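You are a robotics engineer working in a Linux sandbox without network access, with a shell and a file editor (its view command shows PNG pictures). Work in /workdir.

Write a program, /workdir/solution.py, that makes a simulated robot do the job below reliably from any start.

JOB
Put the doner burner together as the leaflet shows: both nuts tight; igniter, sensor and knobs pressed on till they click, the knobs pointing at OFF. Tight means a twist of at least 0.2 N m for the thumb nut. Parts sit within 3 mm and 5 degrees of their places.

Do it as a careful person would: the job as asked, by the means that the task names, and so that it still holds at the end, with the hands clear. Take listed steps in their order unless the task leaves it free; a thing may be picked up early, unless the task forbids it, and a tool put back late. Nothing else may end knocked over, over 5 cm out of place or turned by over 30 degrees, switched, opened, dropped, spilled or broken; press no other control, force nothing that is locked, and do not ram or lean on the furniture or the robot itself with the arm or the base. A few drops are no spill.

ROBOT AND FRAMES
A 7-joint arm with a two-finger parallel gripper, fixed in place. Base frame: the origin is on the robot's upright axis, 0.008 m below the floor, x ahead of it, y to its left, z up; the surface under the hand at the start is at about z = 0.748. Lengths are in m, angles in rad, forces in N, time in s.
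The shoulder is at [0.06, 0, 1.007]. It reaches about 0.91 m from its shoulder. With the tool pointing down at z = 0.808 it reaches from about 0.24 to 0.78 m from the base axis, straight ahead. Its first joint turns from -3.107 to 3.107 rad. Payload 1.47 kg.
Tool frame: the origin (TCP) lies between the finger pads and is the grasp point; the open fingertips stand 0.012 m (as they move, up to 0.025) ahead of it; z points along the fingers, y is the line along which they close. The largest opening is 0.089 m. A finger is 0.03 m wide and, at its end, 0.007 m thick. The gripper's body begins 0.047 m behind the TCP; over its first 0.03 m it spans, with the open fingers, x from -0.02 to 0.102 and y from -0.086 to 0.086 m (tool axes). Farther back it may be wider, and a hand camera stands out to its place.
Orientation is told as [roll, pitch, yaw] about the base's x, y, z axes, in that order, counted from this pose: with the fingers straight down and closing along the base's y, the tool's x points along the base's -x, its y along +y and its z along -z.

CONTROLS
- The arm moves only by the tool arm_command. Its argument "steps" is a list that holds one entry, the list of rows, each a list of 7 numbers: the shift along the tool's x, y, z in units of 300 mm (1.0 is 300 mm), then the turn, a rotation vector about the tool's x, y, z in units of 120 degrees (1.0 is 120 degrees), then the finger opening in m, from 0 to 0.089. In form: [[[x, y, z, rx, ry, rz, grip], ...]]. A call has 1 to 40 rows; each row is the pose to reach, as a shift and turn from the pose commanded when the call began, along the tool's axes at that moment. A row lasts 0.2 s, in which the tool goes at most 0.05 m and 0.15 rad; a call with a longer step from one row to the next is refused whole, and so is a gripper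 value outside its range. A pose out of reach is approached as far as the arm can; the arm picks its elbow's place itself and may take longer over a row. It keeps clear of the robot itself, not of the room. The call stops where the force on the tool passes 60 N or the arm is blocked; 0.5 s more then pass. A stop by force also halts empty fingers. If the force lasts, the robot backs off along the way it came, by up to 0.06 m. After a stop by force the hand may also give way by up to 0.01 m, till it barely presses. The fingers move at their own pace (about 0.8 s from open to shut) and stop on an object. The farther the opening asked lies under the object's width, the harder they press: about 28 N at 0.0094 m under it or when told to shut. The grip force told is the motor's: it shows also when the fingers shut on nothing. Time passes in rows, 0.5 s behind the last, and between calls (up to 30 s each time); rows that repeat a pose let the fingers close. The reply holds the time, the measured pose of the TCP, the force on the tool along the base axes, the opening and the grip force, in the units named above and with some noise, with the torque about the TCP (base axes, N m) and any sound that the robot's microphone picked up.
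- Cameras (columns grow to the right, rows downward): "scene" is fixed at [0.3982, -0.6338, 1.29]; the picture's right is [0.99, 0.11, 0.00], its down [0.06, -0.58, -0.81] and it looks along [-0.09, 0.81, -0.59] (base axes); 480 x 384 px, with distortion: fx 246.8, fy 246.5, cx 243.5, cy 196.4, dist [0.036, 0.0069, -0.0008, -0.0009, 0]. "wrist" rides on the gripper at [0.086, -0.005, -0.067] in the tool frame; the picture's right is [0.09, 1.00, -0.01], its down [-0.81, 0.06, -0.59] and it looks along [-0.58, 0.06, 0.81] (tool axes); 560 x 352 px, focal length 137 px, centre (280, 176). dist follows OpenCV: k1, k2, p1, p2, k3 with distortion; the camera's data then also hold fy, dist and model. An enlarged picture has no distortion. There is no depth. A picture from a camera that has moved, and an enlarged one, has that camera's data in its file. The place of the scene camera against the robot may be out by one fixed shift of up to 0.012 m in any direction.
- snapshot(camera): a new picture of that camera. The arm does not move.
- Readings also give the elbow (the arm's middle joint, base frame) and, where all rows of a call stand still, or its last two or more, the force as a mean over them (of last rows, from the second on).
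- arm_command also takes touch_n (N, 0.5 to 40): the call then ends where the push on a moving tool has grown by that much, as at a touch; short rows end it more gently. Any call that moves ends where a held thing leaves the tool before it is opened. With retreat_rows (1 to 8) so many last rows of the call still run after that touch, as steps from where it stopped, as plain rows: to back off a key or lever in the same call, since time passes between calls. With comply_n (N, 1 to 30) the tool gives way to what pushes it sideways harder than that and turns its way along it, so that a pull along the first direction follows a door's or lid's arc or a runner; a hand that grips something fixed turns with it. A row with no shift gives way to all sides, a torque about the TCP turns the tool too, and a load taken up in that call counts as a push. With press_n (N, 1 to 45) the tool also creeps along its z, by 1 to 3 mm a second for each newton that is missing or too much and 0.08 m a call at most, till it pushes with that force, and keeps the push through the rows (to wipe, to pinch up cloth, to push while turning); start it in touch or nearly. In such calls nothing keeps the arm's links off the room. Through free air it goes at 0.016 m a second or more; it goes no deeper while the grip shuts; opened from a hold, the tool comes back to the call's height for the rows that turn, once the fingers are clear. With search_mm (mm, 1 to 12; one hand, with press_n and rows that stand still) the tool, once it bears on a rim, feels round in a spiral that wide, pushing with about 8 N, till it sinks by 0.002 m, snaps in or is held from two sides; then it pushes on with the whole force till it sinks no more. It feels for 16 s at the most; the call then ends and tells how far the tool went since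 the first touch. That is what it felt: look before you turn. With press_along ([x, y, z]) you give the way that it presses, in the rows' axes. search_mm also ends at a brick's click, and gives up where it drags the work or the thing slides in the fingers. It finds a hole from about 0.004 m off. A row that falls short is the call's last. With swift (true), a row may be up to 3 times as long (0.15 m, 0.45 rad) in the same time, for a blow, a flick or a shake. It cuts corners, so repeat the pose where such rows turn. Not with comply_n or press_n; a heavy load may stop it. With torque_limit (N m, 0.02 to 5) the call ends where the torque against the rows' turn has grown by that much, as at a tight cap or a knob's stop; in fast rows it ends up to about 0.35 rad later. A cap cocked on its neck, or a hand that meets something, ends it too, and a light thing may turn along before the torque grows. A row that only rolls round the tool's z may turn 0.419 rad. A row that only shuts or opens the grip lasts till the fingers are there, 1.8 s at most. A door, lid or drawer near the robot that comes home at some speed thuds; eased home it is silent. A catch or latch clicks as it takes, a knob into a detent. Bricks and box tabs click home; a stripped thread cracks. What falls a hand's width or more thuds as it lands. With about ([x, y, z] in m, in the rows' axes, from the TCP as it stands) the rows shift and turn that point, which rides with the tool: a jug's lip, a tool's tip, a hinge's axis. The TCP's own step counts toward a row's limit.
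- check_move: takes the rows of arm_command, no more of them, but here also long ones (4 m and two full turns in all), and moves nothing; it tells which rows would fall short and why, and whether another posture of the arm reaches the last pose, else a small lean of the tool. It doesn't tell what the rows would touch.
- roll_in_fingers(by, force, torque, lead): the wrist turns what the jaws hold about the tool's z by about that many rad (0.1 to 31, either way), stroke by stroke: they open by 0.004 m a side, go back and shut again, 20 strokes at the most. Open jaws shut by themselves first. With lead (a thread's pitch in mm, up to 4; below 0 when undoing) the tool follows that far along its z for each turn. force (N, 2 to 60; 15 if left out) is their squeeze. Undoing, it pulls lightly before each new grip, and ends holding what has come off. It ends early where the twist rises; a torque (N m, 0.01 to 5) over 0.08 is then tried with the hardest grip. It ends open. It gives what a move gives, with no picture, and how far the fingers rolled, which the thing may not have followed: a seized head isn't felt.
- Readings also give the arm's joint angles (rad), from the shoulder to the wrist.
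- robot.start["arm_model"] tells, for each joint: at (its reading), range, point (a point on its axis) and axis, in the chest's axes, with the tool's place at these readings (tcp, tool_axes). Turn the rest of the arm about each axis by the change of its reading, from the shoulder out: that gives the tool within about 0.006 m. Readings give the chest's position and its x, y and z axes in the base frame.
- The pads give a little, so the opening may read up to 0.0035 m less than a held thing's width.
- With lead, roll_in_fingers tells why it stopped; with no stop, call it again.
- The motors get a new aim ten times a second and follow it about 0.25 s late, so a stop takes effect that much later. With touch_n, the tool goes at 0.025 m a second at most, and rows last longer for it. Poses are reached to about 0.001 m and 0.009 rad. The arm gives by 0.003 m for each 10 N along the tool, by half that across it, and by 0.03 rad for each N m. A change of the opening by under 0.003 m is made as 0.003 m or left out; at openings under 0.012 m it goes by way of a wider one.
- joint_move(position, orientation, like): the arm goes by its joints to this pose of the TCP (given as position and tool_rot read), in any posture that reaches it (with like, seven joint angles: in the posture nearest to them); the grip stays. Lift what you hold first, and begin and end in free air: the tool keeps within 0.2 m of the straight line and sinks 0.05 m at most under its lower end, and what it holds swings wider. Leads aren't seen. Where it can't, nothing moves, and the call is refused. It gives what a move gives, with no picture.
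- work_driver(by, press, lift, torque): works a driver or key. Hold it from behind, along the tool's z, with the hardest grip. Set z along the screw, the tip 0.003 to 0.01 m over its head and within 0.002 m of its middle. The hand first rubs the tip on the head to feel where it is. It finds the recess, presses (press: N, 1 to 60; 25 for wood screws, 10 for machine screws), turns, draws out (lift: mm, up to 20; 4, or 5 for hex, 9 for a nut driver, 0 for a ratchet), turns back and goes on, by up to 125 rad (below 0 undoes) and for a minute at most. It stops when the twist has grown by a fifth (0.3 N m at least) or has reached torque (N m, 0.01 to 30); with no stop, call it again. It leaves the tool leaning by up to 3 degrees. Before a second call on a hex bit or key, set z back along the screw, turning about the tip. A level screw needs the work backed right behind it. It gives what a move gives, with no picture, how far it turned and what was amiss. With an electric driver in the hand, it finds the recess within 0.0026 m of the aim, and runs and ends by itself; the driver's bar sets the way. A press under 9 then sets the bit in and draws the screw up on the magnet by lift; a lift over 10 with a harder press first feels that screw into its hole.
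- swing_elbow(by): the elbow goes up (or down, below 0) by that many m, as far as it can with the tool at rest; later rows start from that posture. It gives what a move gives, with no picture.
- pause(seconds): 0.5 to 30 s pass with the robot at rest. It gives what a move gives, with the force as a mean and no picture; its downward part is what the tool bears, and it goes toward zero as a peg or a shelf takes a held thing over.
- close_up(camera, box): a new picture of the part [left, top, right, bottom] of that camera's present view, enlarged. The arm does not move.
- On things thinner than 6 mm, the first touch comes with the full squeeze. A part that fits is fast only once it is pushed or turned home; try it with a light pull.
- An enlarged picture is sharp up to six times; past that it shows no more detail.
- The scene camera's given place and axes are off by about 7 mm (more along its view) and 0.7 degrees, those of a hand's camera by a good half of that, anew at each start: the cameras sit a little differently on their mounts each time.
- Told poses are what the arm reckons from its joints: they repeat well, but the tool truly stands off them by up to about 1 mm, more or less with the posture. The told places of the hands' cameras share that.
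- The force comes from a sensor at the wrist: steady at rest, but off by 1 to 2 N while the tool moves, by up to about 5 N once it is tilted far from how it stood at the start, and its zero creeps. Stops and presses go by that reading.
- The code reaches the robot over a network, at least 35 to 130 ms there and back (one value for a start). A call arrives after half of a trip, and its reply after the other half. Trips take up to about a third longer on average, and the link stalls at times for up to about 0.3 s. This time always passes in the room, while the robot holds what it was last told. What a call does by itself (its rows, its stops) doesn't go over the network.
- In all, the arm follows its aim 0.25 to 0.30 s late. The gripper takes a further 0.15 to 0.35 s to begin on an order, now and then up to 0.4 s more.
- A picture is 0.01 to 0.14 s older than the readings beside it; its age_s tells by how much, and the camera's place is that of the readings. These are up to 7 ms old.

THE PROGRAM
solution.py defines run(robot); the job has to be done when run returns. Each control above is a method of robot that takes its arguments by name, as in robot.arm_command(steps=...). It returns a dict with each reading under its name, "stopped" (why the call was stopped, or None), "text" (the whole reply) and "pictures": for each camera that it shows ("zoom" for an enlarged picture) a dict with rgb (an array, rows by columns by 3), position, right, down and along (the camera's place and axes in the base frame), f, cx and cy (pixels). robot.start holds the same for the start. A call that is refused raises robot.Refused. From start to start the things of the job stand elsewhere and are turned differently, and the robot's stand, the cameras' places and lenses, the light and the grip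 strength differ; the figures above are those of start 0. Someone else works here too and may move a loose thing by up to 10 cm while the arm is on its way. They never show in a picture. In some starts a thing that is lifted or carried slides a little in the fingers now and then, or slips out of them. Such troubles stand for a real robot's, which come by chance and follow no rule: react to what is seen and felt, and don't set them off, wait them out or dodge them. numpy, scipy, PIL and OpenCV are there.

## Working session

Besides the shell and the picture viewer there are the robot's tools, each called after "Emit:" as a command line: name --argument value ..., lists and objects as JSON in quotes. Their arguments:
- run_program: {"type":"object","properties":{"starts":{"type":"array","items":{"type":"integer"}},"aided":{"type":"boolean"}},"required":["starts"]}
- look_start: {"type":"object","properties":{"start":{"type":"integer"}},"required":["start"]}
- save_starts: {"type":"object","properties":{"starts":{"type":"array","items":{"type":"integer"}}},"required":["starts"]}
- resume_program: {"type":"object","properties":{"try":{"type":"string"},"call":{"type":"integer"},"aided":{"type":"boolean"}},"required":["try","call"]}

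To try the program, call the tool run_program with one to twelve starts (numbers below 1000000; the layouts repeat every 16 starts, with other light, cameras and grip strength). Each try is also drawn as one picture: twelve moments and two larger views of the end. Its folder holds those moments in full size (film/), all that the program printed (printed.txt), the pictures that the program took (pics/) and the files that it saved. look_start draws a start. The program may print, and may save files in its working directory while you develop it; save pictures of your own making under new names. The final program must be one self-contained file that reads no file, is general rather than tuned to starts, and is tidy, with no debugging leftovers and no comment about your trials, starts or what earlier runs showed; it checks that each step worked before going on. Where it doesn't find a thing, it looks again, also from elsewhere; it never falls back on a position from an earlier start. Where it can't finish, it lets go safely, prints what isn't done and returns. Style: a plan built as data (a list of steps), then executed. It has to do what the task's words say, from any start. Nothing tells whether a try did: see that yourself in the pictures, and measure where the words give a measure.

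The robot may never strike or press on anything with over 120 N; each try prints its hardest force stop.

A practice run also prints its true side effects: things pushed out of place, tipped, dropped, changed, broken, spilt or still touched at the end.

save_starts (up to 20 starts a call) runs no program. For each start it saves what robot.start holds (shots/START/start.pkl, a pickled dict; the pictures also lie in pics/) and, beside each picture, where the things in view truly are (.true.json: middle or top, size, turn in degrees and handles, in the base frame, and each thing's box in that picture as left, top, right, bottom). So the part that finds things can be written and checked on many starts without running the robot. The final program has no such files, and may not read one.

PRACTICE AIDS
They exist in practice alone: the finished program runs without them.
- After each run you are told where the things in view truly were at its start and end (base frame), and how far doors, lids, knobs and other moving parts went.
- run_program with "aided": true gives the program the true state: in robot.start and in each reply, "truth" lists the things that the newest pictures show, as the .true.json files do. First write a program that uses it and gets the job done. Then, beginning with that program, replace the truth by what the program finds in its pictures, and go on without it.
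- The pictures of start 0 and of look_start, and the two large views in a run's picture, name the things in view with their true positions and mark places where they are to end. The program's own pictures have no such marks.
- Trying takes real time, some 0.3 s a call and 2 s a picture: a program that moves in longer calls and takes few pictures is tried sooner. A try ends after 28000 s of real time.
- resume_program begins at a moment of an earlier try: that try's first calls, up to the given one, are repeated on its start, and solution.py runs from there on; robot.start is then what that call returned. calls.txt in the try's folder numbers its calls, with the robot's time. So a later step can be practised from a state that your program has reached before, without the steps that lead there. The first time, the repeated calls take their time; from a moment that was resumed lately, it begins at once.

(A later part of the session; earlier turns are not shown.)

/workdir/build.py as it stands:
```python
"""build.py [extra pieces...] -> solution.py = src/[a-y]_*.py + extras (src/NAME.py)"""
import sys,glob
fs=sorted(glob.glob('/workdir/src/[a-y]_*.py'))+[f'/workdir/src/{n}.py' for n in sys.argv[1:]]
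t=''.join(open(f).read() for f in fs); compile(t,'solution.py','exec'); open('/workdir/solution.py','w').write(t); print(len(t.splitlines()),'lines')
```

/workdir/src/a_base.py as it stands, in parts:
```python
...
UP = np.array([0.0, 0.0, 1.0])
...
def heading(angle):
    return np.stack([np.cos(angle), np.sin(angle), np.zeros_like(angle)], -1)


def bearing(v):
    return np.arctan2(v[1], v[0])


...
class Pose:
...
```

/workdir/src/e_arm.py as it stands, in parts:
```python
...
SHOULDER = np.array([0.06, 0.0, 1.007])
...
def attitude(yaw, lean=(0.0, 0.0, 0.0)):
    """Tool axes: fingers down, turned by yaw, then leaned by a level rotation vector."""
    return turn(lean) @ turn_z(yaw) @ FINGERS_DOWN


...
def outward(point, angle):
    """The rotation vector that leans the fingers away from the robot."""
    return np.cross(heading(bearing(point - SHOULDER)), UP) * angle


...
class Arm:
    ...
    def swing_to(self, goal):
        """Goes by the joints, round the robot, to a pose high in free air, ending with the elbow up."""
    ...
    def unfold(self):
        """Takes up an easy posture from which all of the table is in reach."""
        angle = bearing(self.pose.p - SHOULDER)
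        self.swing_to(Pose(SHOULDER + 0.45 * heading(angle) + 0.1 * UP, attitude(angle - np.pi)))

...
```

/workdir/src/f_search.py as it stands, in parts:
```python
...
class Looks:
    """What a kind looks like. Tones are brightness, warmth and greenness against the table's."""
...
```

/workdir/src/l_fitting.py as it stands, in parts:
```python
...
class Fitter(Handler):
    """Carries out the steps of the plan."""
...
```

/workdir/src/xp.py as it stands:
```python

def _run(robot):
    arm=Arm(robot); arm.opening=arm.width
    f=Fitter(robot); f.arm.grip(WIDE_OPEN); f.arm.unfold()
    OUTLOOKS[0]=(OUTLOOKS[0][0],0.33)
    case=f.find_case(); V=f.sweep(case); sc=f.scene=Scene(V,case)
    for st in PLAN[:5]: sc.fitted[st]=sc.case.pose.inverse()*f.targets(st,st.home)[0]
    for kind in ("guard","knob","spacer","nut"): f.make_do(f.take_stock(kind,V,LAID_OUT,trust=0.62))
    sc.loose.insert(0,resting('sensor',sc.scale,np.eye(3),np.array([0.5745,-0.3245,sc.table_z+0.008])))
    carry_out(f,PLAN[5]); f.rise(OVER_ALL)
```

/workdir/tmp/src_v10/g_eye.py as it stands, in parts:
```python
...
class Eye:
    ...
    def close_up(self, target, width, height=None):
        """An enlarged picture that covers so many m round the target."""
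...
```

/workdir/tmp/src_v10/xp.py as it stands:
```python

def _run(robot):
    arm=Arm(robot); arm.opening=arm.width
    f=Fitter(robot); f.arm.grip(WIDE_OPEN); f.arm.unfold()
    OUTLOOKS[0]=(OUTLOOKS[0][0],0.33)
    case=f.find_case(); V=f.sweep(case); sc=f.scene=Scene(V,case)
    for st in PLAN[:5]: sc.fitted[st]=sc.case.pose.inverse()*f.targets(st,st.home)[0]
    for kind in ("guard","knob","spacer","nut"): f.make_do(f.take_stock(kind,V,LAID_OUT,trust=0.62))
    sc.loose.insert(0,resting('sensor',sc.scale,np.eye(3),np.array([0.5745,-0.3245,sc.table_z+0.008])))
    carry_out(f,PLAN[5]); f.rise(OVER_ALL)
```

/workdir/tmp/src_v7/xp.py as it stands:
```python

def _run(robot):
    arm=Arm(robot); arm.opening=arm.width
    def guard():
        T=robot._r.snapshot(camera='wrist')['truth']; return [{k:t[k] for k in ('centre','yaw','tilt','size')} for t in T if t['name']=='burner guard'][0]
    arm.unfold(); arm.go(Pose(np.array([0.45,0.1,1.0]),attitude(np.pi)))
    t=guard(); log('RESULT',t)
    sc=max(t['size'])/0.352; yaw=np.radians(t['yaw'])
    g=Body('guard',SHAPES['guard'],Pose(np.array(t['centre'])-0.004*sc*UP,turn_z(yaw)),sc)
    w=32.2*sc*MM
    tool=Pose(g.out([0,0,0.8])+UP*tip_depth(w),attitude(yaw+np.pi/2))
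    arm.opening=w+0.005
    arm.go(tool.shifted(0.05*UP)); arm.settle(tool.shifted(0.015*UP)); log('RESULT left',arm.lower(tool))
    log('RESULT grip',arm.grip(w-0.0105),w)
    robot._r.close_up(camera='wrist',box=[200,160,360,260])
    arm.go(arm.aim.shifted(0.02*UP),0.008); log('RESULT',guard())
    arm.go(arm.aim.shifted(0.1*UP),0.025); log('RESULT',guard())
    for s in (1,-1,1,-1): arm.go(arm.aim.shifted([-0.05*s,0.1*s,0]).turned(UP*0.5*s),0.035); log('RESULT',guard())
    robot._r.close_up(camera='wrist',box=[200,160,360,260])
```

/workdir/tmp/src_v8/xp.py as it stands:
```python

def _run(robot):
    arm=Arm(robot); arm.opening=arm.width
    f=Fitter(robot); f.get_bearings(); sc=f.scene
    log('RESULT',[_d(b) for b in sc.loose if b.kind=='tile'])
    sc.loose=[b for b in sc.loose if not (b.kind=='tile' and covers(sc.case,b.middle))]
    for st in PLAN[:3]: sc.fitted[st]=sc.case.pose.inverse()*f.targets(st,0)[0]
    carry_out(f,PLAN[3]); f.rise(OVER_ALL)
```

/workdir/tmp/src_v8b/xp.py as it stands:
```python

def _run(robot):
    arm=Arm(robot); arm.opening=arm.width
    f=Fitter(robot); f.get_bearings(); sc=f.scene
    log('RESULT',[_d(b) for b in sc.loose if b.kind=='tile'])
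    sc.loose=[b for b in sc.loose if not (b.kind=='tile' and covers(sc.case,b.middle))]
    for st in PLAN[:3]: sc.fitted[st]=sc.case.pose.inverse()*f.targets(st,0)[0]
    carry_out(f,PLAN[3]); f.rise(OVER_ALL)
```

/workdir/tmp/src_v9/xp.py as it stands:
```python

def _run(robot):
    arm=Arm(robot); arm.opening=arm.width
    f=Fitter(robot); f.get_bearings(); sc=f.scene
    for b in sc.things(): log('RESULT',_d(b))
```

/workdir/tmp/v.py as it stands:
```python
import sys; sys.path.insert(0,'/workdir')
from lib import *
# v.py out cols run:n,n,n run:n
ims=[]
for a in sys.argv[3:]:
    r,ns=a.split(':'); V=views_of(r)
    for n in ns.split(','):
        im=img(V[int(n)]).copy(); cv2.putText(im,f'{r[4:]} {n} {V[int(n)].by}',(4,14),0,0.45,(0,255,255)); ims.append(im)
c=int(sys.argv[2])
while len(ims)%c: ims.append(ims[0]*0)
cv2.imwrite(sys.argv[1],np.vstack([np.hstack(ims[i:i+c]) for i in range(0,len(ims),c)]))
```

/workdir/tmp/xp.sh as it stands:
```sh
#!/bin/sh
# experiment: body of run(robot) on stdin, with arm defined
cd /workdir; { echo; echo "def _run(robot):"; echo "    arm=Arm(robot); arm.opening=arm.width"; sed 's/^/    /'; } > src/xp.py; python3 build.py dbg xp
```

View /workdir/tmp/b.png

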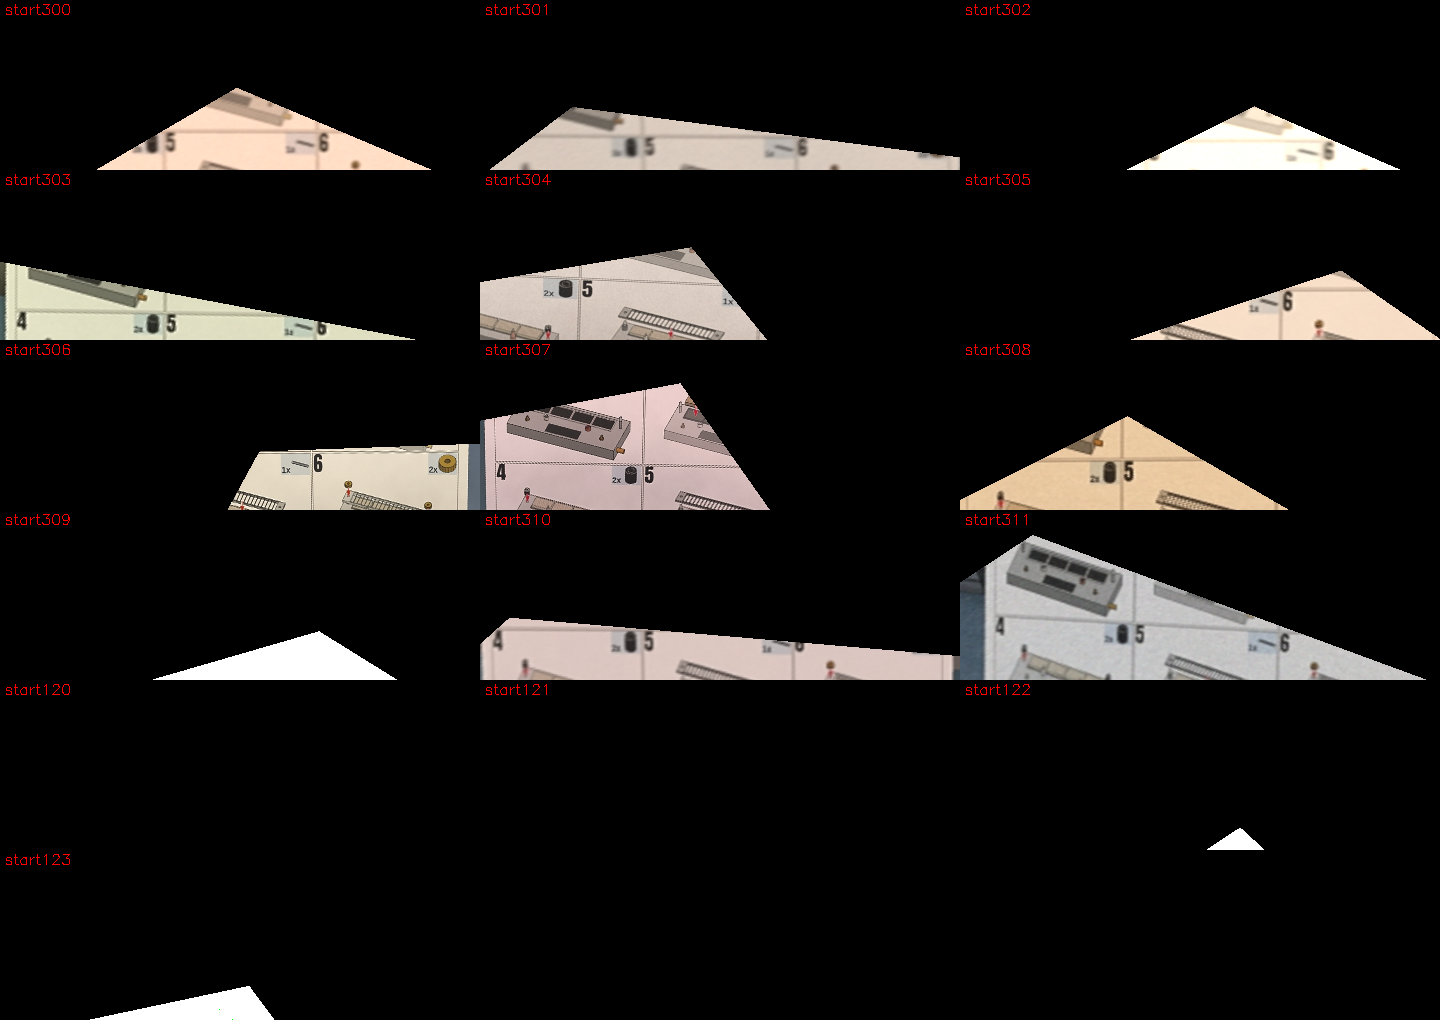

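```bash
cd /workdir
sh tmp/xp.sh <<'E'
f=Fitter(robot); arm=f.arm
p=np.array([t for t in robot.start['truth'] if t['name']=='burner leaflet'][0]['centre'])
a=bearing(p-SHOULDER); arm.unfold()
spot=SHOULDER+0.55*heading(a)+0.17*UP
arm.swing_to(Pose(spot,attitude(a-np.pi/2,outward(spot,0.6))))
f.eye.close_up(p+0.02*UP,0.55)
E
```

```text
2189 lines
```

Emit:
run_program --starts '[2,4,6,7,8,9,10,11,12,13,14,15]' --aided true

```text
start 2: the program ran to its end; ended at 0 s after 1 calls; force stops 0; side effects: none; picture: runs/045_start2/film.png
truly, at the start (base frame, m): burner case middle [0.676, -0.073, 0.786], turned -114.0 degrees; burner tile middle [0.801, 0.21, 0.745], turned -75.0 degrees; burner tile middle [0.682, 0.259, 0.745], turned 68.0 degrees; burner tile middle [0.454, 0.054, 0.745], turned 118.0 degrees; burner tile middle [0.408, 0.22, 0.745], turned 2.0 degrees; burner guard middle [0.52, 0.03, 0.756], turned 66.0 degrees; spacer middle [0.494, -0.58, 0.75], turned 85.0 degrees; spacer middle [0.417, -0.151, 0.75], turned -106.0 degrees; thumb nut middle [0.485, -0.456, 0.754], turned 28.0 degrees; gas knob middle [0.429, -0.358, 0.761], turned 130.0 degrees; spark igniter middle [0.538, -0.398, 0.773], turned 173.0 degrees; thumb nut middle [0.63, -0.338, 0.745], turned 138.0 degrees; gas knob middle [0.273, -0.366, 0.753], turned -113.0 degrees; flame sensor middle [0.53, -0.459, 0.773], turned -173.0 degrees; guard rest middle [0.54, 0.021, 0.745], turned -109.0 degrees
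truly, at the end (base frame, m): burner case middle [0.676, -0.073, 0.786], turned -114.0 degrees; burner tile middle [0.801, 0.21, 0.745], turned -75.0 degrees; burner tile middle [0.682, 0.259, 0.745], turned 68.0 degrees; burner tile middle [0.454, 0.054, 0.745], turned 118.0 degrees; burner tile middle [0.408, 0.22, 0.745], turned 2.0 degrees; burner guard middle [0.52, 0.03, 0.756], turned 66.0 degrees; spacer middle [0.494, -0.58, 0.75], turned 85.0 degrees; spacer middle [0.417, -0.151, 0.75], turned -106.0 degrees; thumb nut middle [0.485, -0.456, 0.754], turned 28.0 degrees; gas knob middle [0.429, -0.358, 0.761], turned 130.0 degrees; spark igniter middle [0.538, -0.398, 0.773], turned 173.0 degrees; thumb nut middle [0.63, -0.338, 0.745], turned 138.0 degrees; gas knob middle [0.273, -0.366, 0.753], turned -113.0 degrees; flame sensor middle [0.53, -0.459, 0.773], turned -173.0 degrees; guard rest middle [0.54, 0.021, 0.745], turned -109.0 degrees

start 4: the program ran to its end; ended at 0 s after 1 calls; force stops 0; side effects: none; picture: runs/045_start4/film.png
truly, at the start (base frame, m): burner case middle [0.678, 0.143, 0.788], turned -88.0 degrees; burner tile middle [0.71, 0.513, 0.75], turned -97.0 degrees; burner tile middle [0.426, 0.462, 0.75], turned -149.0 degrees; burner tile middle [0.568, 0.521, 0.75], turned -44.0 degrees; burner tile middle [0.345, 0.214, 0.75], turned -25.0 degrees; burner guard middle [0.498, 0.118, 0.759], turned 105.0 degrees; spacer middle [0.441, 0.007, 0.754], turned -97.0 degrees; spacer middle [0.366, -0.063, 0.754], turned -54.0 degrees; thumb nut middle [0.724, -0.133, 0.758], turned -93.0 degrees; gas knob middle [0.639, -0.244, 0.765], turned -57.0 degrees; spark igniter middle [0.64, -0.31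, 0.777], turned -4.0 degrees; thumb nut middle [0.43, -0.144, 0.75], turned 124.0 degrees; gas knob middle [0.556, -0.414, 0.757], turned -156.0 degrees; flame sensor middle [0.689, -0.231, 0.777], turned 18.0 degrees; guard rest middle [0.521, 0.13, 0.75], turned -77.0 degrees
truly, at the end (base frame, m): burner case middle [0.678, 0.143, 0.788], turned -88.0 degrees; burner tile middle [0.71, 0.513, 0.75], turned -97.0 degrees; burner tile middle [0.426, 0.462, 0.75], turned -149.0 degrees; burner tile middle [0.568, 0.521, 0.75], turned -44.0 degrees; burner tile middle [0.345, 0.214, 0.75], turned -25.0 degrees; burner guard middle [0.498, 0.118, 0.759], turned 105.0 degrees; spacer middle [0.441, 0.007, 0.754], turned -97.0 degrees; spacer middle [0.366, -0.063, 0.754], turned -54.0 degrees; thumb nut middle [0.724, -0.133, 0.758], turned -93.0 degrees; gas knob middle [0.639, -0.244, 0.765], turned -57.0 degrees; spark igniter middle [0.64, -0.31, 0.777], turned -4.0 degrees; thumb nut middle [0.43, -0.144, 0.75], turned 124.0 degrees; gas knob middle [0.556, -0.414, 0.757], turned -156.0 degrees; flame sensor middle [0.689, -0.231, 0.777], turned 18.0 degrees; guard rest middle [0.521, 0.13, 0.75], turned -77.0 degrees

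start 6: the program ran to its end; ended at 0 s after 1 calls; force stops 0; side effects: none; picture: runs/045_start6/film.png
truly, at the start (base frame, m): burner case middle [0.678, 0.138, 0.793], turned -80.0 degrees; burner tile middle [0.605, 0.526, 0.753], turned 151.0 degrees; burner tile middle [0.594, 0.443, 0.753], turned -33.0 degrees; burner tile middle [0.513, 0.38, 0.753], turned -2.0 degrees; burner tile middle [0.378, 0.187, 0.753], turned -12.0 degrees; burner guard middle [0.474, 0.124, 0.764], turned 87.0 degrees; spacer middle [0.493, -0.129, 0.766], turned -79.0 degrees; spacer middle [0.74, -0.291, 0.757], turned -171.0 degrees; thumb nut middle [0.482, -0.213, 0.761], turned -171.0 degrees; gas knob middle [0.548, -0.21, 0.769], turned 32.0 degrees; spark igniter middle [0.625, -0.23, 0.781], turned 138.0 degrees; thumb nut middle [0.322, -0.283, 0.753], turned 114.0 degrees; gas knob middle [0.581, -0.324, 0.769], turned -35.0 degrees; flame sensor middle [0.61, -0.303, 0.781], turned 61.0 degrees; guard rest middle [0.487, 0.114, 0.753], turned -80.0 degrees; parts board middle [0.566, -0.227, 0.757], turned -73.0 degrees
truly, at the end (base frame, m): burner case middle [0.678, 0.138, 0.793], turned -80.0 degrees; burner tile middle [0.605, 0.526, 0.753], turned 151.0 degrees; burner tile middle [0.594, 0.443, 0.753], turned -33.0 degrees; burner tile middle [0.513, 0.38, 0.753], turned -2.0 degrees; burner tile middle [0.378, 0.187, 0.753], turned -12.0 degrees; burner guard middle [0.474, 0.124, 0.764], turned 87.0 degrees; spacer middle [0.493, -0.129, 0.766], turned -79.0 degrees; spacer middle [0.74, -0.291, 0.757], turned -171.0 degrees; thumb nut middle [0.482, -0.213, 0.761], turned -171.0 degrees; gas knob middle [0.548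, -0.21, 0.769], turned 32.0 degrees; spark igniter middle [0.625, -0.23, 0.781], turned 138.0 degrees; thumb nut middle [0.322, -0.283, 0.753], turned 114.0 degrees; gas knob middle [0.581, -0.324, 0.769], turned -35.0 degrees; flame sensor middle [0.61, -0.303, 0.781], turned 61.0 degrees; guard rest middle [0.487, 0.114, 0.753], turned -80.0 degrees; parts board middle [0.566, -0.227, 0.757], turned -73.0 degrees

start 7: the program ran to its end; ended at 0 s after 1 calls; force stops 0; side effects: none; picture: runs/045_start7/film.png
truly, at the start (base frame, m): burner case middle [0.656, 0.205, 0.791], turned -84.0 degrees; burner tile middle [0.473, 0.682, 0.754], turned 43.0 degrees; burner tile middle [0.709, 0.5, 0.754], turned -161.0 degrees; burner tile middle [0.31, 0.418, 0.754], turned -37.0 degrees; burner tile middle [0.547, 0.479, 0.754], turned -9.0 degrees; burner guard middle [0.507, 0.182, 0.767], turned -91.0 degrees; thumb nut middle [0.408, -0.204, 0.755], turned 69.0 degrees; gas knob middle [0.492, -0.183, 0.761], turned -140.0 degrees; spark igniter middle [0.671, -0.195, 0.78], turned 10.0 degrees; thumb nut middle [0.42, 0.116, 0.755], turned 6.0 degrees; gas knob middle [0.64, -0.231, 0.769], turned -50.0 degrees; flame sensor middle [0.713, -0.215, 0.78], turned 79.0 degrees; parts board middle [0.62, -0.175, 0.759], turned -65.0 degrees
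truly, at the end (base frame, m): burner case middle [0.656, 0.205, 0.791], turned -84.0 degrees; burner tile middle [0.473, 0.682, 0.754], turned 43.0 degrees; burner tile middle [0.709, 0.5, 0.754], turned -161.0 degrees; burner tile middle [0.31, 0.418, 0.754], turned -37.0 degrees; burner tile middle [0.547, 0.479, 0.754], turned -9.0 degrees; burner guard middle [0.507, 0.182, 0.767], turned -91.0 degrees; thumb nut middle [0.408, -0.204, 0.755], turned 69.0 degrees; gas knob middle [0.492, -0.183, 0.761], turned -140.0 degrees; spark igniter middle [0.671, -0.195, 0.78], turned 10.0 degrees; thumb nut middle [0.42, 0.116, 0.755], turned 6.0 degrees; gas knob middle [0.64, -0.231, 0.769], turned -50.0 degrees; flame sensor middle [0.713, -0.215, 0.78], turned 79.0 degrees; parts board middle [0.62, -0.175, 0.759], turned -65.0 degrees

start 8: the program ran to its end; ended at 0 s after 1 calls; force stops 0; side effects: none; picture: runs/045_start8/film.png
truly, at the start (base frame, m): burner case middle [0.725, 0.194, 0.792], turned -73.0 degrees; burner tile middle [0.438, 0.471, 0.755], turned -44.0 degrees; burner tile middle [0.682, 0.459, 0.755], turned -125.0 degrees; burner tile middle [0.344, 0.226, 0.755], turned 30.0 degrees; burner tile middle [0.467, 0.629, 0.755], turned 122.0 degrees; burner guard middle [0.517, 0.262, 0.766], turned -96.0 degrees; spacer middle [0.523, -0.252, 0.76], turned 158.0 degrees; spacer middle [0.62, -0.015, 0.76], turned -13.0 degrees; thumb nut middle [0.744, -0.092, 0.764], turned -104.0 degrees; gas knob middle [0.55, -0.112, 0.763], turned -166.0 degrees; spark igniter middle [0.717, -0.154, 0.781], turned -49.0 degrees; thumb nut middle [0.835, -0.109, 0.756], turned -124.0 degrees; gas knob middle [0.627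, -0.259, 0.77], turned 16.0 degrees; flame sensor middle [0.753, -0.22, 0.781], turned 95.0 degrees; guard rest middle [0.537, 0.266, 0.756], turned -86.0 degrees
truly, at the end (base frame, m): burner case middle [0.725, 0.194, 0.792], turned -73.0 degrees; burner tile middle [0.438, 0.471, 0.755], turned -44.0 degrees; burner tile middle [0.682, 0.459, 0.755], turned -125.0 degrees; burner tile middle [0.344, 0.226, 0.755], turned 30.0 degrees; burner tile middle [0.467, 0.629, 0.755], turned 122.0 degrees; burner guard middle [0.517, 0.262, 0.766], turned -96.0 degrees; spacer middle [0.523, -0.252, 0.76], turned 158.0 degrees; spacer middle [0.62, -0.015, 0.76], turned -13.0 degrees; thumb nut middle [0.744, -0.092, 0.764], turned -104.0 degrees; gas knob middle [0.55, -0.112, 0.763], turned -166.0 degrees; spark igniter middle [0.717, -0.154, 0.781], turned -49.0 degrees; thumb nut middle [0.835, -0.109, 0.756], turned -124.0 degrees; gas knob middle [0.627, -0.259, 0.77], turned 16.0 degrees; flame sensor middle [0.753, -0.22, 0.781], turned 95.0 degrees; guard rest middle [0.537, 0.266, 0.756], turned -86.0 degrees

start 9: the program ran to its end; ended at 0 s after 1 calls; force stops 0; side effects: none; picture: runs/045_start9/film.png
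truly, at the start (base frame, m): burner case middle [0.709, 0.038, 0.793], turned -92.0 degrees; burner tile middle [0.519, 0.399, 0.755], turned 79.0 degrees; burner tile middle [0.385, 0.11, 0.755], turned 13.0 degrees; burner tile middle [0.511, 0.263, 0.755], turned 142.0 degrees; burner tile middle [0.629, 0.404, 0.755], turned -86.0 degrees; burner guard middle [0.535, 0.022, 0.767], turned 113.0 degrees; spacer middle [0.439, -0.005, 0.76], turned 130.0 degrees; spacer middle [0.724, -0.378, 0.76], turned -22.0 degrees; thumb nut middle [0.753, -0.258, 0.756], turned 45.0 degrees; gas knob middle [0.516, -0.254, 0.77], turned -168.0 degrees; spark igniter middle [0.595, -0.392, 0.782], turned -113.0 degrees; thumb nut middle [0.489, -0.012, 0.756], turned 118.0 degrees; gas knob middle [0.62, -0.462, 0.763], turned -117.0 degrees; flame sensor middle [0.597, -0.299, 0.782], turned 80.0 degrees; guard rest middle [0.554, 0.027, 0.756], turned -80.0 degrees
truly, at the end (base frame, m): burner case middle [0.709, 0.038, 0.793], turned -92.0 degrees; burner tile middle [0.519, 0.399, 0.755], turned 79.0 degrees; burner tile middle [0.385, 0.11, 0.755], turned 13.0 degrees; burner tile middle [0.511, 0.263, 0.755], turned 142.0 degrees; burner tile middle [0.629, 0.404, 0.755], turned -86.0 degrees; burner guard middle [0.535, 0.022, 0.767], turned 113.0 degrees; spacer middle [0.439, -0.005, 0.76], turned 130.0 degrees; spacer middle [0.724, -0.378, 0.76], turned -22.0 degrees; thumb nut middle [0.753, -0.258, 0.756], turned 45.0 degrees; gas knob middle [0.516, -0.254, 0.77], turned -168.0 degrees; spark igniter middle [0.595, -0.392, 0.782], turned -113.0 degrees; thumb nut middle [0.489, -0.012, 0.756], turned 118.0 degrees; gas knob middle [0.62, -0.462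, 0.763], turned -117.0 degrees; flame sensor middle [0.597, -0.299, 0.782], turned 80.0 degrees; guard rest middle [0.554, 0.027, 0.756], turned -80.0 degrees

start 10: the program ran to its end; ended at 0 s after 1 calls; force stops 0; side effects: none; picture: runs/045_start10/film.png
truly, at the start (base frame, m): burner case middle [0.723, 0.026, 0.778], turned -85.0 degrees; burner tile middle [0.592, 0.542, 0.738], turned -160.0 degrees; burner tile middle [0.763, 0.371, 0.738], turned -91.0 degrees; burner tile middle [0.444, 0.381, 0.738], turned -8.0 degrees; burner tile middle [0.629, 0.341, 0.738], turned -35.0 degrees; burner guard middle [0.55, 0.078, 0.75], turned 83.0 degrees; spacer middle [0.503, -0.153, 0.743], turned -39.0 degrees; spacer middle [0.382, -0.31, 0.743], turned 161.0 degrees; thumb nut middle [0.759, -0.297, 0.739], turned -57.0 degrees; gas knob middle [0.624, -0.366, 0.754], turned -52.0 degrees; spark igniter middle [0.687, -0.369, 0.766], turned 158.0 degrees; thumb nut middle [0.594, -0.256, 0.747], turned -117.0 degrees; gas knob middle [0.549, -0.477, 0.746], turned 153.0 degrees; flame sensor middle [0.67, -0.304, 0.766], turned -55.0 degrees; parts board middle [0.606, -0.306, 0.743], turned -73.0 degrees; guard rest middle [0.55, 0.078, 0.739], turned -97.0 degrees
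truly, at the end (base frame, m): burner case middle [0.723, 0.026, 0.778], turned -85.0 degrees; burner tile middle [0.592, 0.542, 0.738], turned -160.0 degrees; burner tile middle [0.763, 0.371, 0.738], turned -91.0 degrees; burner tile middle [0.444, 0.381, 0.738], turned -8.0 degrees; burner tile middle [0.629, 0.341, 0.738], turned -35.0 degrees; burner guard middle [0.55, 0.078, 0.75], turned 83.0 degrees; spacer middle [0.503, -0.153, 0.743], turned -39.0 degrees; spacer middle [0.382, -0.31, 0.743], turned 161.0 degrees; thumb nut middle [0.759, -0.297, 0.739], turned -57.0 degrees; gas knob middle [0.624, -0.366, 0.754], turned -52.0 degrees; spark igniter middle [0.687, -0.369, 0.766], turned 158.0 degrees; thumb nut middle [0.594, -0.256, 0.747], turned -117.0 degrees; gas knob middle [0.549, -0.477, 0.746], turned 153.0 degrees; flame sensor middle [0.67, -0.304, 0.766], turned -55.0 degrees; parts board middle [0.606, -0.306, 0.743], turned -73.0 degrees; guard rest middle [0.55, 0.078, 0.739], turned -97.0 degrees

start 11: the program ran to its end; ended at 0 s after 1 calls; force stops 0; side effects: none; picture: runs/045_start11/film.png
truly, at the start (base frame, m): burner case middle [0.649, 0.099, 0.777], turned -64.0 degrees; burner tile middle [0.355, 0.44, 0.738], turned -44.0 degrees; burner tile middle [0.754, 0.421, 0.738], turned -36.0 degrees; burner tile middle [0.659, 0.355, 0.738], turned 155.0 degrees; burner tile middle [0.531, 0.398, 0.738], turned -7.0 degrees; burner guard middle [0.456, 0.095, 0.75], turned 103.0 degrees; spacer middle [0.527, -0.105, 0.742], turned -84.0 degrees; spacer middle [0.528, -0.393, 0.742], turned -148.0 degrees; thumb nut middle [0.463, -0.45, 0.738], turned 146.0 degrees; gas knob middle [0.344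, -0.25, 0.745], turned 162.0 degrees; spark igniter middle [0.694, -0.357, 0.765], turned 56.0 degrees; thumb nut middle [0.421, -0.386, 0.738], turned -51.0 degrees; gas knob middle [0.631, -0.373, 0.753], turned -22.0 degrees; flame sensor middle [0.719, -0.375, 0.765], turned -119.0 degrees; guard rest middle [0.442, 0.118, 0.738], turned -72.0 degrees; parts board middle [0.648, -0.333, 0.742], turned -55.0 degrees
truly, at the end (base frame, m): burner case middle [0.649, 0.099, 0.777], turned -64.0 degrees; burner tile middle [0.355, 0.44, 0.738], turned -44.0 degrees; burner tile middle [0.754, 0.421, 0.738], turned -36.0 degrees; burner tile middle [0.659, 0.355, 0.738], turned 155.0 degrees; burner tile middle [0.531, 0.398, 0.738], turned -7.0 degrees; burner guard middle [0.456, 0.095, 0.75], turned 103.0 degrees; spacer middle [0.527, -0.105, 0.742], turned -84.0 degrees; spacer middle [0.528, -0.393, 0.742], turned -148.0 degrees; thumb nut middle [0.463, -0.45, 0.738], turned 146.0 degrees; gas knob middle [0.344, -0.25, 0.745], turned 162.0 degrees; spark igniter middle [0.694, -0.357, 0.765], turned 56.0 degrees; thumb nut middle [0.421, -0.386, 0.738], turned -51.0 degrees; gas knob middle [0.631, -0.373, 0.753], turned -22.0 degrees; flame sensor middle [0.719, -0.375, 0.765], turned -119.0 degrees; guard rest middle [0.442, 0.118, 0.738], turned -72.0 degrees; parts board middle [0.648, -0.333, 0.742], turned -55.0 degrees

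start 12: the program ran to its end; ended at 0 s after 1 calls; force stops 0; side effects: none; picture: runs/045_start12/film.png
truly, at the start (base frame, m): burner case middle [0.698, -0.09, 0.784], turned -84.0 degrees; burner tile middle [0.637, 0.158, 0.744], turned 86.0 degrees; burner tile middle [0.709, 0.233, 0.744], turned -52.0 degrees; burner tile middle [0.633, 0.283, 0.744], turned 135.0 degrees; burner tile middle [0.336, 0.062, 0.744], turned 71.0 degrees; burner guard middle [0.516, -0.096, 0.756], turned 88.0 degrees; spacer middle [0.462, -0.196, 0.749], turned 55.0 degrees; spacer middle [0.454, -0.275, 0.749], turned 105.0 degrees; thumb nut middle [0.729, -0.359, 0.745], turned 96.0 degrees; gas knob middle [0.501, -0.425, 0.761], turned -119.0 degrees; spark igniter middle [0.609, -0.474, 0.773], turned -102.0 degrees; thumb nut middle [0.438, -0.353, 0.745], turned -79.0 degrees; gas knob middle [0.4, -0.479, 0.752], turned 93.0 degrees; flame sensor middle [0.574, -0.551, 0.773], turned 1.0 degrees; guard rest middle [0.533, -0.084, 0.745], turned -89.0 degrees
truly, at the end (base frame, m): burner case middle [0.698, -0.09, 0.784], turned -84.0 degrees; burner tile middle [0.637, 0.158, 0.744], turned 86.0 degrees; burner tile middle [0.709, 0.233, 0.744], turned -52.0 degrees; burner tile middle [0.633, 0.283, 0.744], turned 135.0 degrees; burner tile middle [0.336, 0.062, 0.744], turned 71.0 degrees; burner guard middle [0.516, -0.096, 0.756], turned 88.0 degrees; spacer middle [0.462, -0.196, 0.749], turned 55.0 degrees; spacer middle [0.454, -0.275, 0.749], turned 105.0 degrees; thumb nut middle [0.729, -0.359, 0.745], turned 96.0 degrees; gas knob middle [0.501, -0.425, 0.761], turned -119.0 degrees; spark igniter middle [0.609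, -0.474, 0.773], turned -102.0 degrees; thumb nut middle [0.438, -0.353, 0.745], turned -79.0 degrees; gas knob middle [0.4, -0.479, 0.752], turned 93.0 degrees; flame sensor middle [0.574, -0.551, 0.773], turned 1.0 degrees; guard rest middle [0.533, -0.084, 0.745], turned -89.0 degrees

start 13: the program ran to its end; ended at 0 s after 1 calls; force stops 0; side effects: none; picture: runs/045_start13/film.png
truly, at the start (base frame, m): burner case middle [0.655, 0.205, 0.785], turned -90.0 degrees; burner tile middle [0.421, 0.466, 0.746], turned -171.0 degrees; burner tile middle [0.314, 0.566, 0.746], turned 135.0 degrees; burner tile middle [0.365, 0.213, 0.746], turned -49.0 degrees; burner tile middle [0.615, 0.531, 0.746], turned -48.0 degrees; burner guard middle [0.508, 0.222, 0.758], turned -94.0 degrees; spacer middle [0.505, -0.354, 0.75], turned 18.0 degrees; spacer middle [0.703, -0.069, 0.75], turned 68.0 degrees; thumb nut middle [0.592, -0.1, 0.755], turned -152.0 degrees; gas knob middle [0.463, -0.175, 0.754], turned -159.0 degrees; spark igniter middle [0.679, -0.228, 0.774], turned -115.0 degrees; thumb nut middle [0.86, -0.068, 0.746], turned -86.0 degrees; gas knob middle [0.591, -0.356, 0.754], turned -97.0 degrees; flame sensor middle [0.645, -0.177, 0.774], turned 49.0 degrees; guard rest middle [0.514, 0.216, 0.747], turned -86.0 degrees; parts board middle [0.618, -0.161, 0.75], turned -61.0 degrees
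truly, at the end (base frame, m): burner case middle [0.655, 0.205, 0.785], turned -90.0 degrees; burner tile middle [0.421, 0.466, 0.746], turned -171.0 degrees; burner tile middle [0.314, 0.566, 0.746], turned 135.0 degrees; burner tile middle [0.365, 0.213, 0.746], turned -49.0 degrees; burner tile middle [0.615, 0.531, 0.746], turned -48.0 degrees; burner guard middle [0.508, 0.222, 0.758], turned -94.0 degrees; spacer middle [0.505, -0.354, 0.75], turned 18.0 degrees; spacer middle [0.703, -0.069, 0.75], turned 68.0 degrees; thumb nut middle [0.592, -0.1, 0.755], turned -152.0 degrees; gas knob middle [0.463, -0.175, 0.754], turned -159.0 degrees; spark igniter middle [0.679, -0.228, 0.774], turned -115.0 degrees; thumb nut middle [0.86, -0.068, 0.746], turned -86.0 degrees; gas knob middle [0.591, -0.356, 0.754], turned -97.0 degrees; flame sensor middle [0.645, -0.177, 0.774], turned 49.0 degrees; guard rest middle [0.514, 0.216, 0.747], turned -86.0 degrees; parts board middle [0.618, -0.161, 0.75], turned -61.0 degrees

start 14: the program ran to its end; ended at 0 s after 1 calls; force stops 0; side effects: none; picture: runs/045_start14/film.png
truly, at the start (base frame, m): burner case middle [0.7, 0.169, 0.791], turned -72.0 degrees; burner tile middle [0.561, 0.454, 0.752], turned 101.0 degrees; burner tile middle [0.298, 0.396, 0.752], turned 51.0 degrees; burner tile middle [0.543, 0.586, 0.752], turned 178.0 degrees; burner tile middle [0.777, 0.412, 0.752], turned 78.0 degrees; burner guard middle [0.492, 0.218, 0.763], turned 89.0 degrees; spacer middle [0.758, -0.152, 0.756], turned 15.0 degrees; spacer middle [0.503, -0.281, 0.756], turned -125.0 degrees; thumb nut middle [0.835, -0.163, 0.752], turned 84.0 degrees; gas knob middle [0.562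, -0.266, 0.768], turned -37.0 degrees; spark igniter middle [0.651, -0.299, 0.779], turned 148.0 degrees; thumb nut middle [0.392, -0.25, 0.752], turned 177.0 degrees; gas knob middle [0.494, -0.343, 0.76], turned 7.0 degrees; flame sensor middle [0.65, -0.239, 0.779], turned -3.0 degrees; guard rest middle [0.492, 0.218, 0.752], turned -91.0 degrees; parts board middle [0.61, -0.238, 0.756], turned -94.0 degrees
truly, at the end (base frame, m): burner case middle [0.7, 0.169, 0.791], turned -72.0 degrees; burner tile middle [0.561, 0.454, 0.752], turned 101.0 degrees; burner tile middle [0.298, 0.396, 0.752], turned 51.0 degrees; burner tile middle [0.543, 0.586, 0.752], turned 178.0 degrees; burner tile middle [0.777, 0.412, 0.752], turned 78.0 degrees; burner guard middle [0.492, 0.218, 0.763], turned 89.0 degrees; spacer middle [0.758, -0.152, 0.756], turned 15.0 degrees; spacer middle [0.503, -0.281, 0.756], turned -125.0 degrees; thumb nut middle [0.835, -0.163, 0.752], turned 84.0 degrees; gas knob middle [0.562, -0.266, 0.768], turned -37.0 degrees; spark igniter middle [0.651, -0.299, 0.779], turned 148.0 degrees; thumb nut middle [0.392, -0.25, 0.752], turned 177.0 degrees; gas knob middle [0.494, -0.343, 0.76], turned 7.0 degrees; flame sensor middle [0.65, -0.239, 0.779], turned -3.0 degrees; guard rest middle [0.492, 0.218, 0.752], turned -91.0 degrees; parts board middle [0.61, -0.238, 0.756], turned -94.0 degrees

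start 15: the program ran to its end; ended at 0 s after 1 calls; force stops 0; side effects: none; picture: runs/045_start15/film.png
truly, at the start (base frame, m): burner case middle [0.701, -0.066, 0.781], turned -80.0 degrees; burner tile middle [0.548, 0.196, 0.743], turned 69.0 degrees; burner tile middle [0.33, 0.118, 0.743], turned -14.0 degrees; burner tile middle [0.556, 0.43, 0.743], turned 60.0 degrees; burner tile middle [0.654, 0.291, 0.743], turned 158.0 degrees; burner guard middle [0.54, -0.052, 0.754], turned -94.0 degrees; spacer middle [0.522, -0.26, 0.747], turned 67.0 degrees; spacer middle [0.474, -0.363, 0.747], turned -80.0 degrees; thumb nut middle [0.467, -0.2, 0.744], turned 175.0 degrees; gas knob middle [0.579, -0.428, 0.758], turned -96.0 degrees; spark igniter middle [0.631, -0.462, 0.769], turned -47.0 degrees; thumb nut middle [0.363, -0.038, 0.744], turned -2.0 degrees; gas knob middle [0.351, -0.461, 0.75], turned -8.0 degrees; flame sensor middle [0.66, -0.424, 0.769], turned -137.0 degrees; guard rest middle [0.531, -0.027, 0.743], turned -81.0 degrees; parts board middle [0.609, -0.4, 0.747], turned -99.0 degrees
truly, at the end (base frame, m): burner case middle [0.701, -0.066, 0.781], turned -80.0 degrees; burner tile middle [0.548, 0.196, 0.743], turned 69.0 degrees; burner tile middle [0.33, 0.118, 0.743], turned -14.0 degrees; burner tile middle [0.556, 0.43, 0.743], turned 60.0 degrees; burner tile middle [0.654, 0.291, 0.743], turned 158.0 degrees; burner guard middle [0.54, -0.052, 0.754], turned -94.0 degrees; spacer middle [0.522, -0.26, 0.747], turned 67.0 degrees; spacer middle [0.474, -0.363, 0.747], turned -80.0 degrees; thumb nut middle [0.467, -0.2, 0.744], turned 175.0 degrees; gas knob middle [0.579, -0.428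, 0.758], turned -96.0 degrees; spark igniter middle [0.631, -0.462, 0.769], turned -47.0 degrees; thumb nut middle [0.363, -0.038, 0.744], turned -2.0 degrees; gas knob middle [0.351, -0.461, 0.75], turned -8.0 degrees; flame sensor middle [0.66, -0.424, 0.769], turned -137.0 degrees; guard rest middle [0.531, -0.027, 0.743], turned -81.0 degrees; parts board middle [0.609, -0.4, 0.747], turned -99.0 degrees
```

```bash
cd /workdir && tail -5 runs/045_start2/log.txt | cut -c1-200; sh tmp/xp.sh <<'E'
f=Fitter(robot); arm=f.arm
t=[t for t in robot.start['truth'] if t['name']=='burner case'][0]
p=np.array(t['centre'])+0.22*heading(np.radians(t['yaw']+90))+0.1*UP
a=bearing(p-SHOULDER); arm.unfold()
spot=SHOULDER+0.55*heading(a)+0.15*UP
arm.swing_to(Pose(spot,attitude(a-np.pi/2,outward(spot,0.6))))
f.eye.close_up(p+0.02*UP,0.7)
E
```

```text
    p=np.array([t for t in robot.start['truth'] if t['name']=='burner leaflet'][0]['centre'])
               ~~~~~~~~~~~~~~~~~~~~~~~~~~~~~~~~~~~~~~~~~~~~~~~~~~~~~~~~~~~~~~~~^^^
IndexError: list index out of range

END
2190 lines
```

Emit:
run_program --starts '[2]' --aided true

```text
start 2: the program ran to its end; ended at 7 s after 5 calls; force stops 0; side effects: none; picture: runs/046_start2/film.png
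truly, at the start (base frame, m): burner case middle [0.676, -0.073, 0.786], turned -114.0 degrees; burner tile middle [0.801, 0.21, 0.745], turned -75.0 degrees; burner tile middle [0.682, 0.259, 0.745], turned 68.0 degrees; burner tile middle [0.454, 0.054, 0.745], turned 118.0 degrees; burner tile middle [0.408, 0.22, 0.745], turned 2.0 degrees; burner guard middle [0.52, 0.03, 0.756], turned 66.0 degrees; spacer middle [0.494, -0.58, 0.75], turned 85.0 degrees; spacer middle [0.417, -0.151, 0.75], turned -106.0 degrees; thumb nut middle [0.485, -0.456, 0.754], turned 28.0 degrees; gas knob middle [0.429, -0.358, 0.761], turned 130.0 degrees; spark igniter middle [0.538, -0.398, 0.773], turned 173.0 degrees; thumb nut middle [0.63, -0.338, 0.745], turned 138.0 degrees; gas knob middle [0.273, -0.366, 0.753], turned -113.0 degrees; flame sensor middle [0.53, -0.459, 0.773], turned -173.0 degrees; guard rest middle [0.54, 0.021, 0.745], turned -109.0 degrees
truly, at the end (base frame, m): burner case middle [0.676, -0.073, 0.786], turned -114.0 degrees; burner tile middle [0.801, 0.21, 0.745], turned -75.0 degrees; burner tile middle [0.682, 0.259, 0.745], turned 68.0 degrees; burner tile middle [0.454, 0.054, 0.745], turned 118.0 degrees; burner tile middle [0.408, 0.22, 0.745], turned 2.0 degrees; burner guard middle [0.52, 0.03, 0.756], turned 66.0 degrees; spacer middle [0.494, -0.58, 0.75], turned 85.0 degrees; spacer middle [0.417, -0.151, 0.75], turned -106.0 degrees; thumb nut middle [0.485, -0.456, 0.754], turned 28.0 degrees; gas knob middle [0.429, -0.358, 0.761], turned 130.0 degrees; spark igniter middle [0.538, -0.398, 0.773], turned 173.0 degrees; thumb nut middle [0.63, -0.338, 0.745], turned 138.0 degrees; gas knob middle [0.273, -0.366, 0.753],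 turned -113.0 degrees; flame sensor middle [0.53, -0.459, 0.773], turned -173.0 degrees; guard rest middle [0.54, 0.021, 0.745], turned -109.0 degrees; burner leaflet middle [0.908, -0.129, 0.879], turned -107.0 degrees
```

```bash
cd /workdir && tail -4 runs/046_start2/log.txt | cut -c1-200; python3 tmp/v.py tmp/a.png 1 046_start2:0
```

```text
  t3.7 swing_to<unfold [ 0.5096 -0.017   1.1073] y3.11 l0.00 q3 -0.04 q7 0.00 F [-0.2  0.4  0.4] T [-0.06 -0.04  0.  ] w88.8 0
  t6.2 swing_to<_run [ 0.5996 -0.1078  1.1569] y-1.77 l0.60 q3 -0.20 q7 -1.53 F [0.2 0.  0.2] T [-0.03  0.04 -0.02] w88.8 0
  t7.3 come_to_rest<close_up [ 0.5994 -0.107   1.1573] y-1.77 l0.60 q3 -0.20 q7 -1.52 F [0.1 0.3 0.4] T [-0.03  0.07 -0.03] w88.8 0
END
```

View /workdir/tmp/a.png

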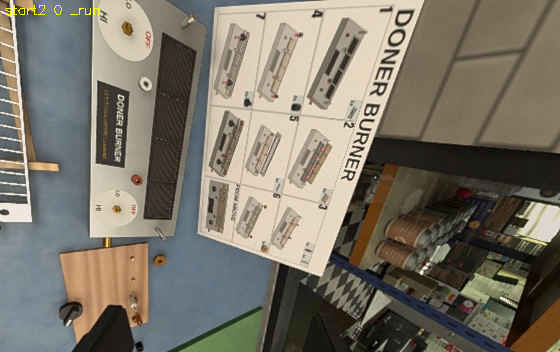

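```bash
cd /workdir && sed -i 's/0.02\*UP,0.7)/0.02*UP,0.62)/' src/xp.py && python3 build.py dbg xp
```

```text
2190 lines
```

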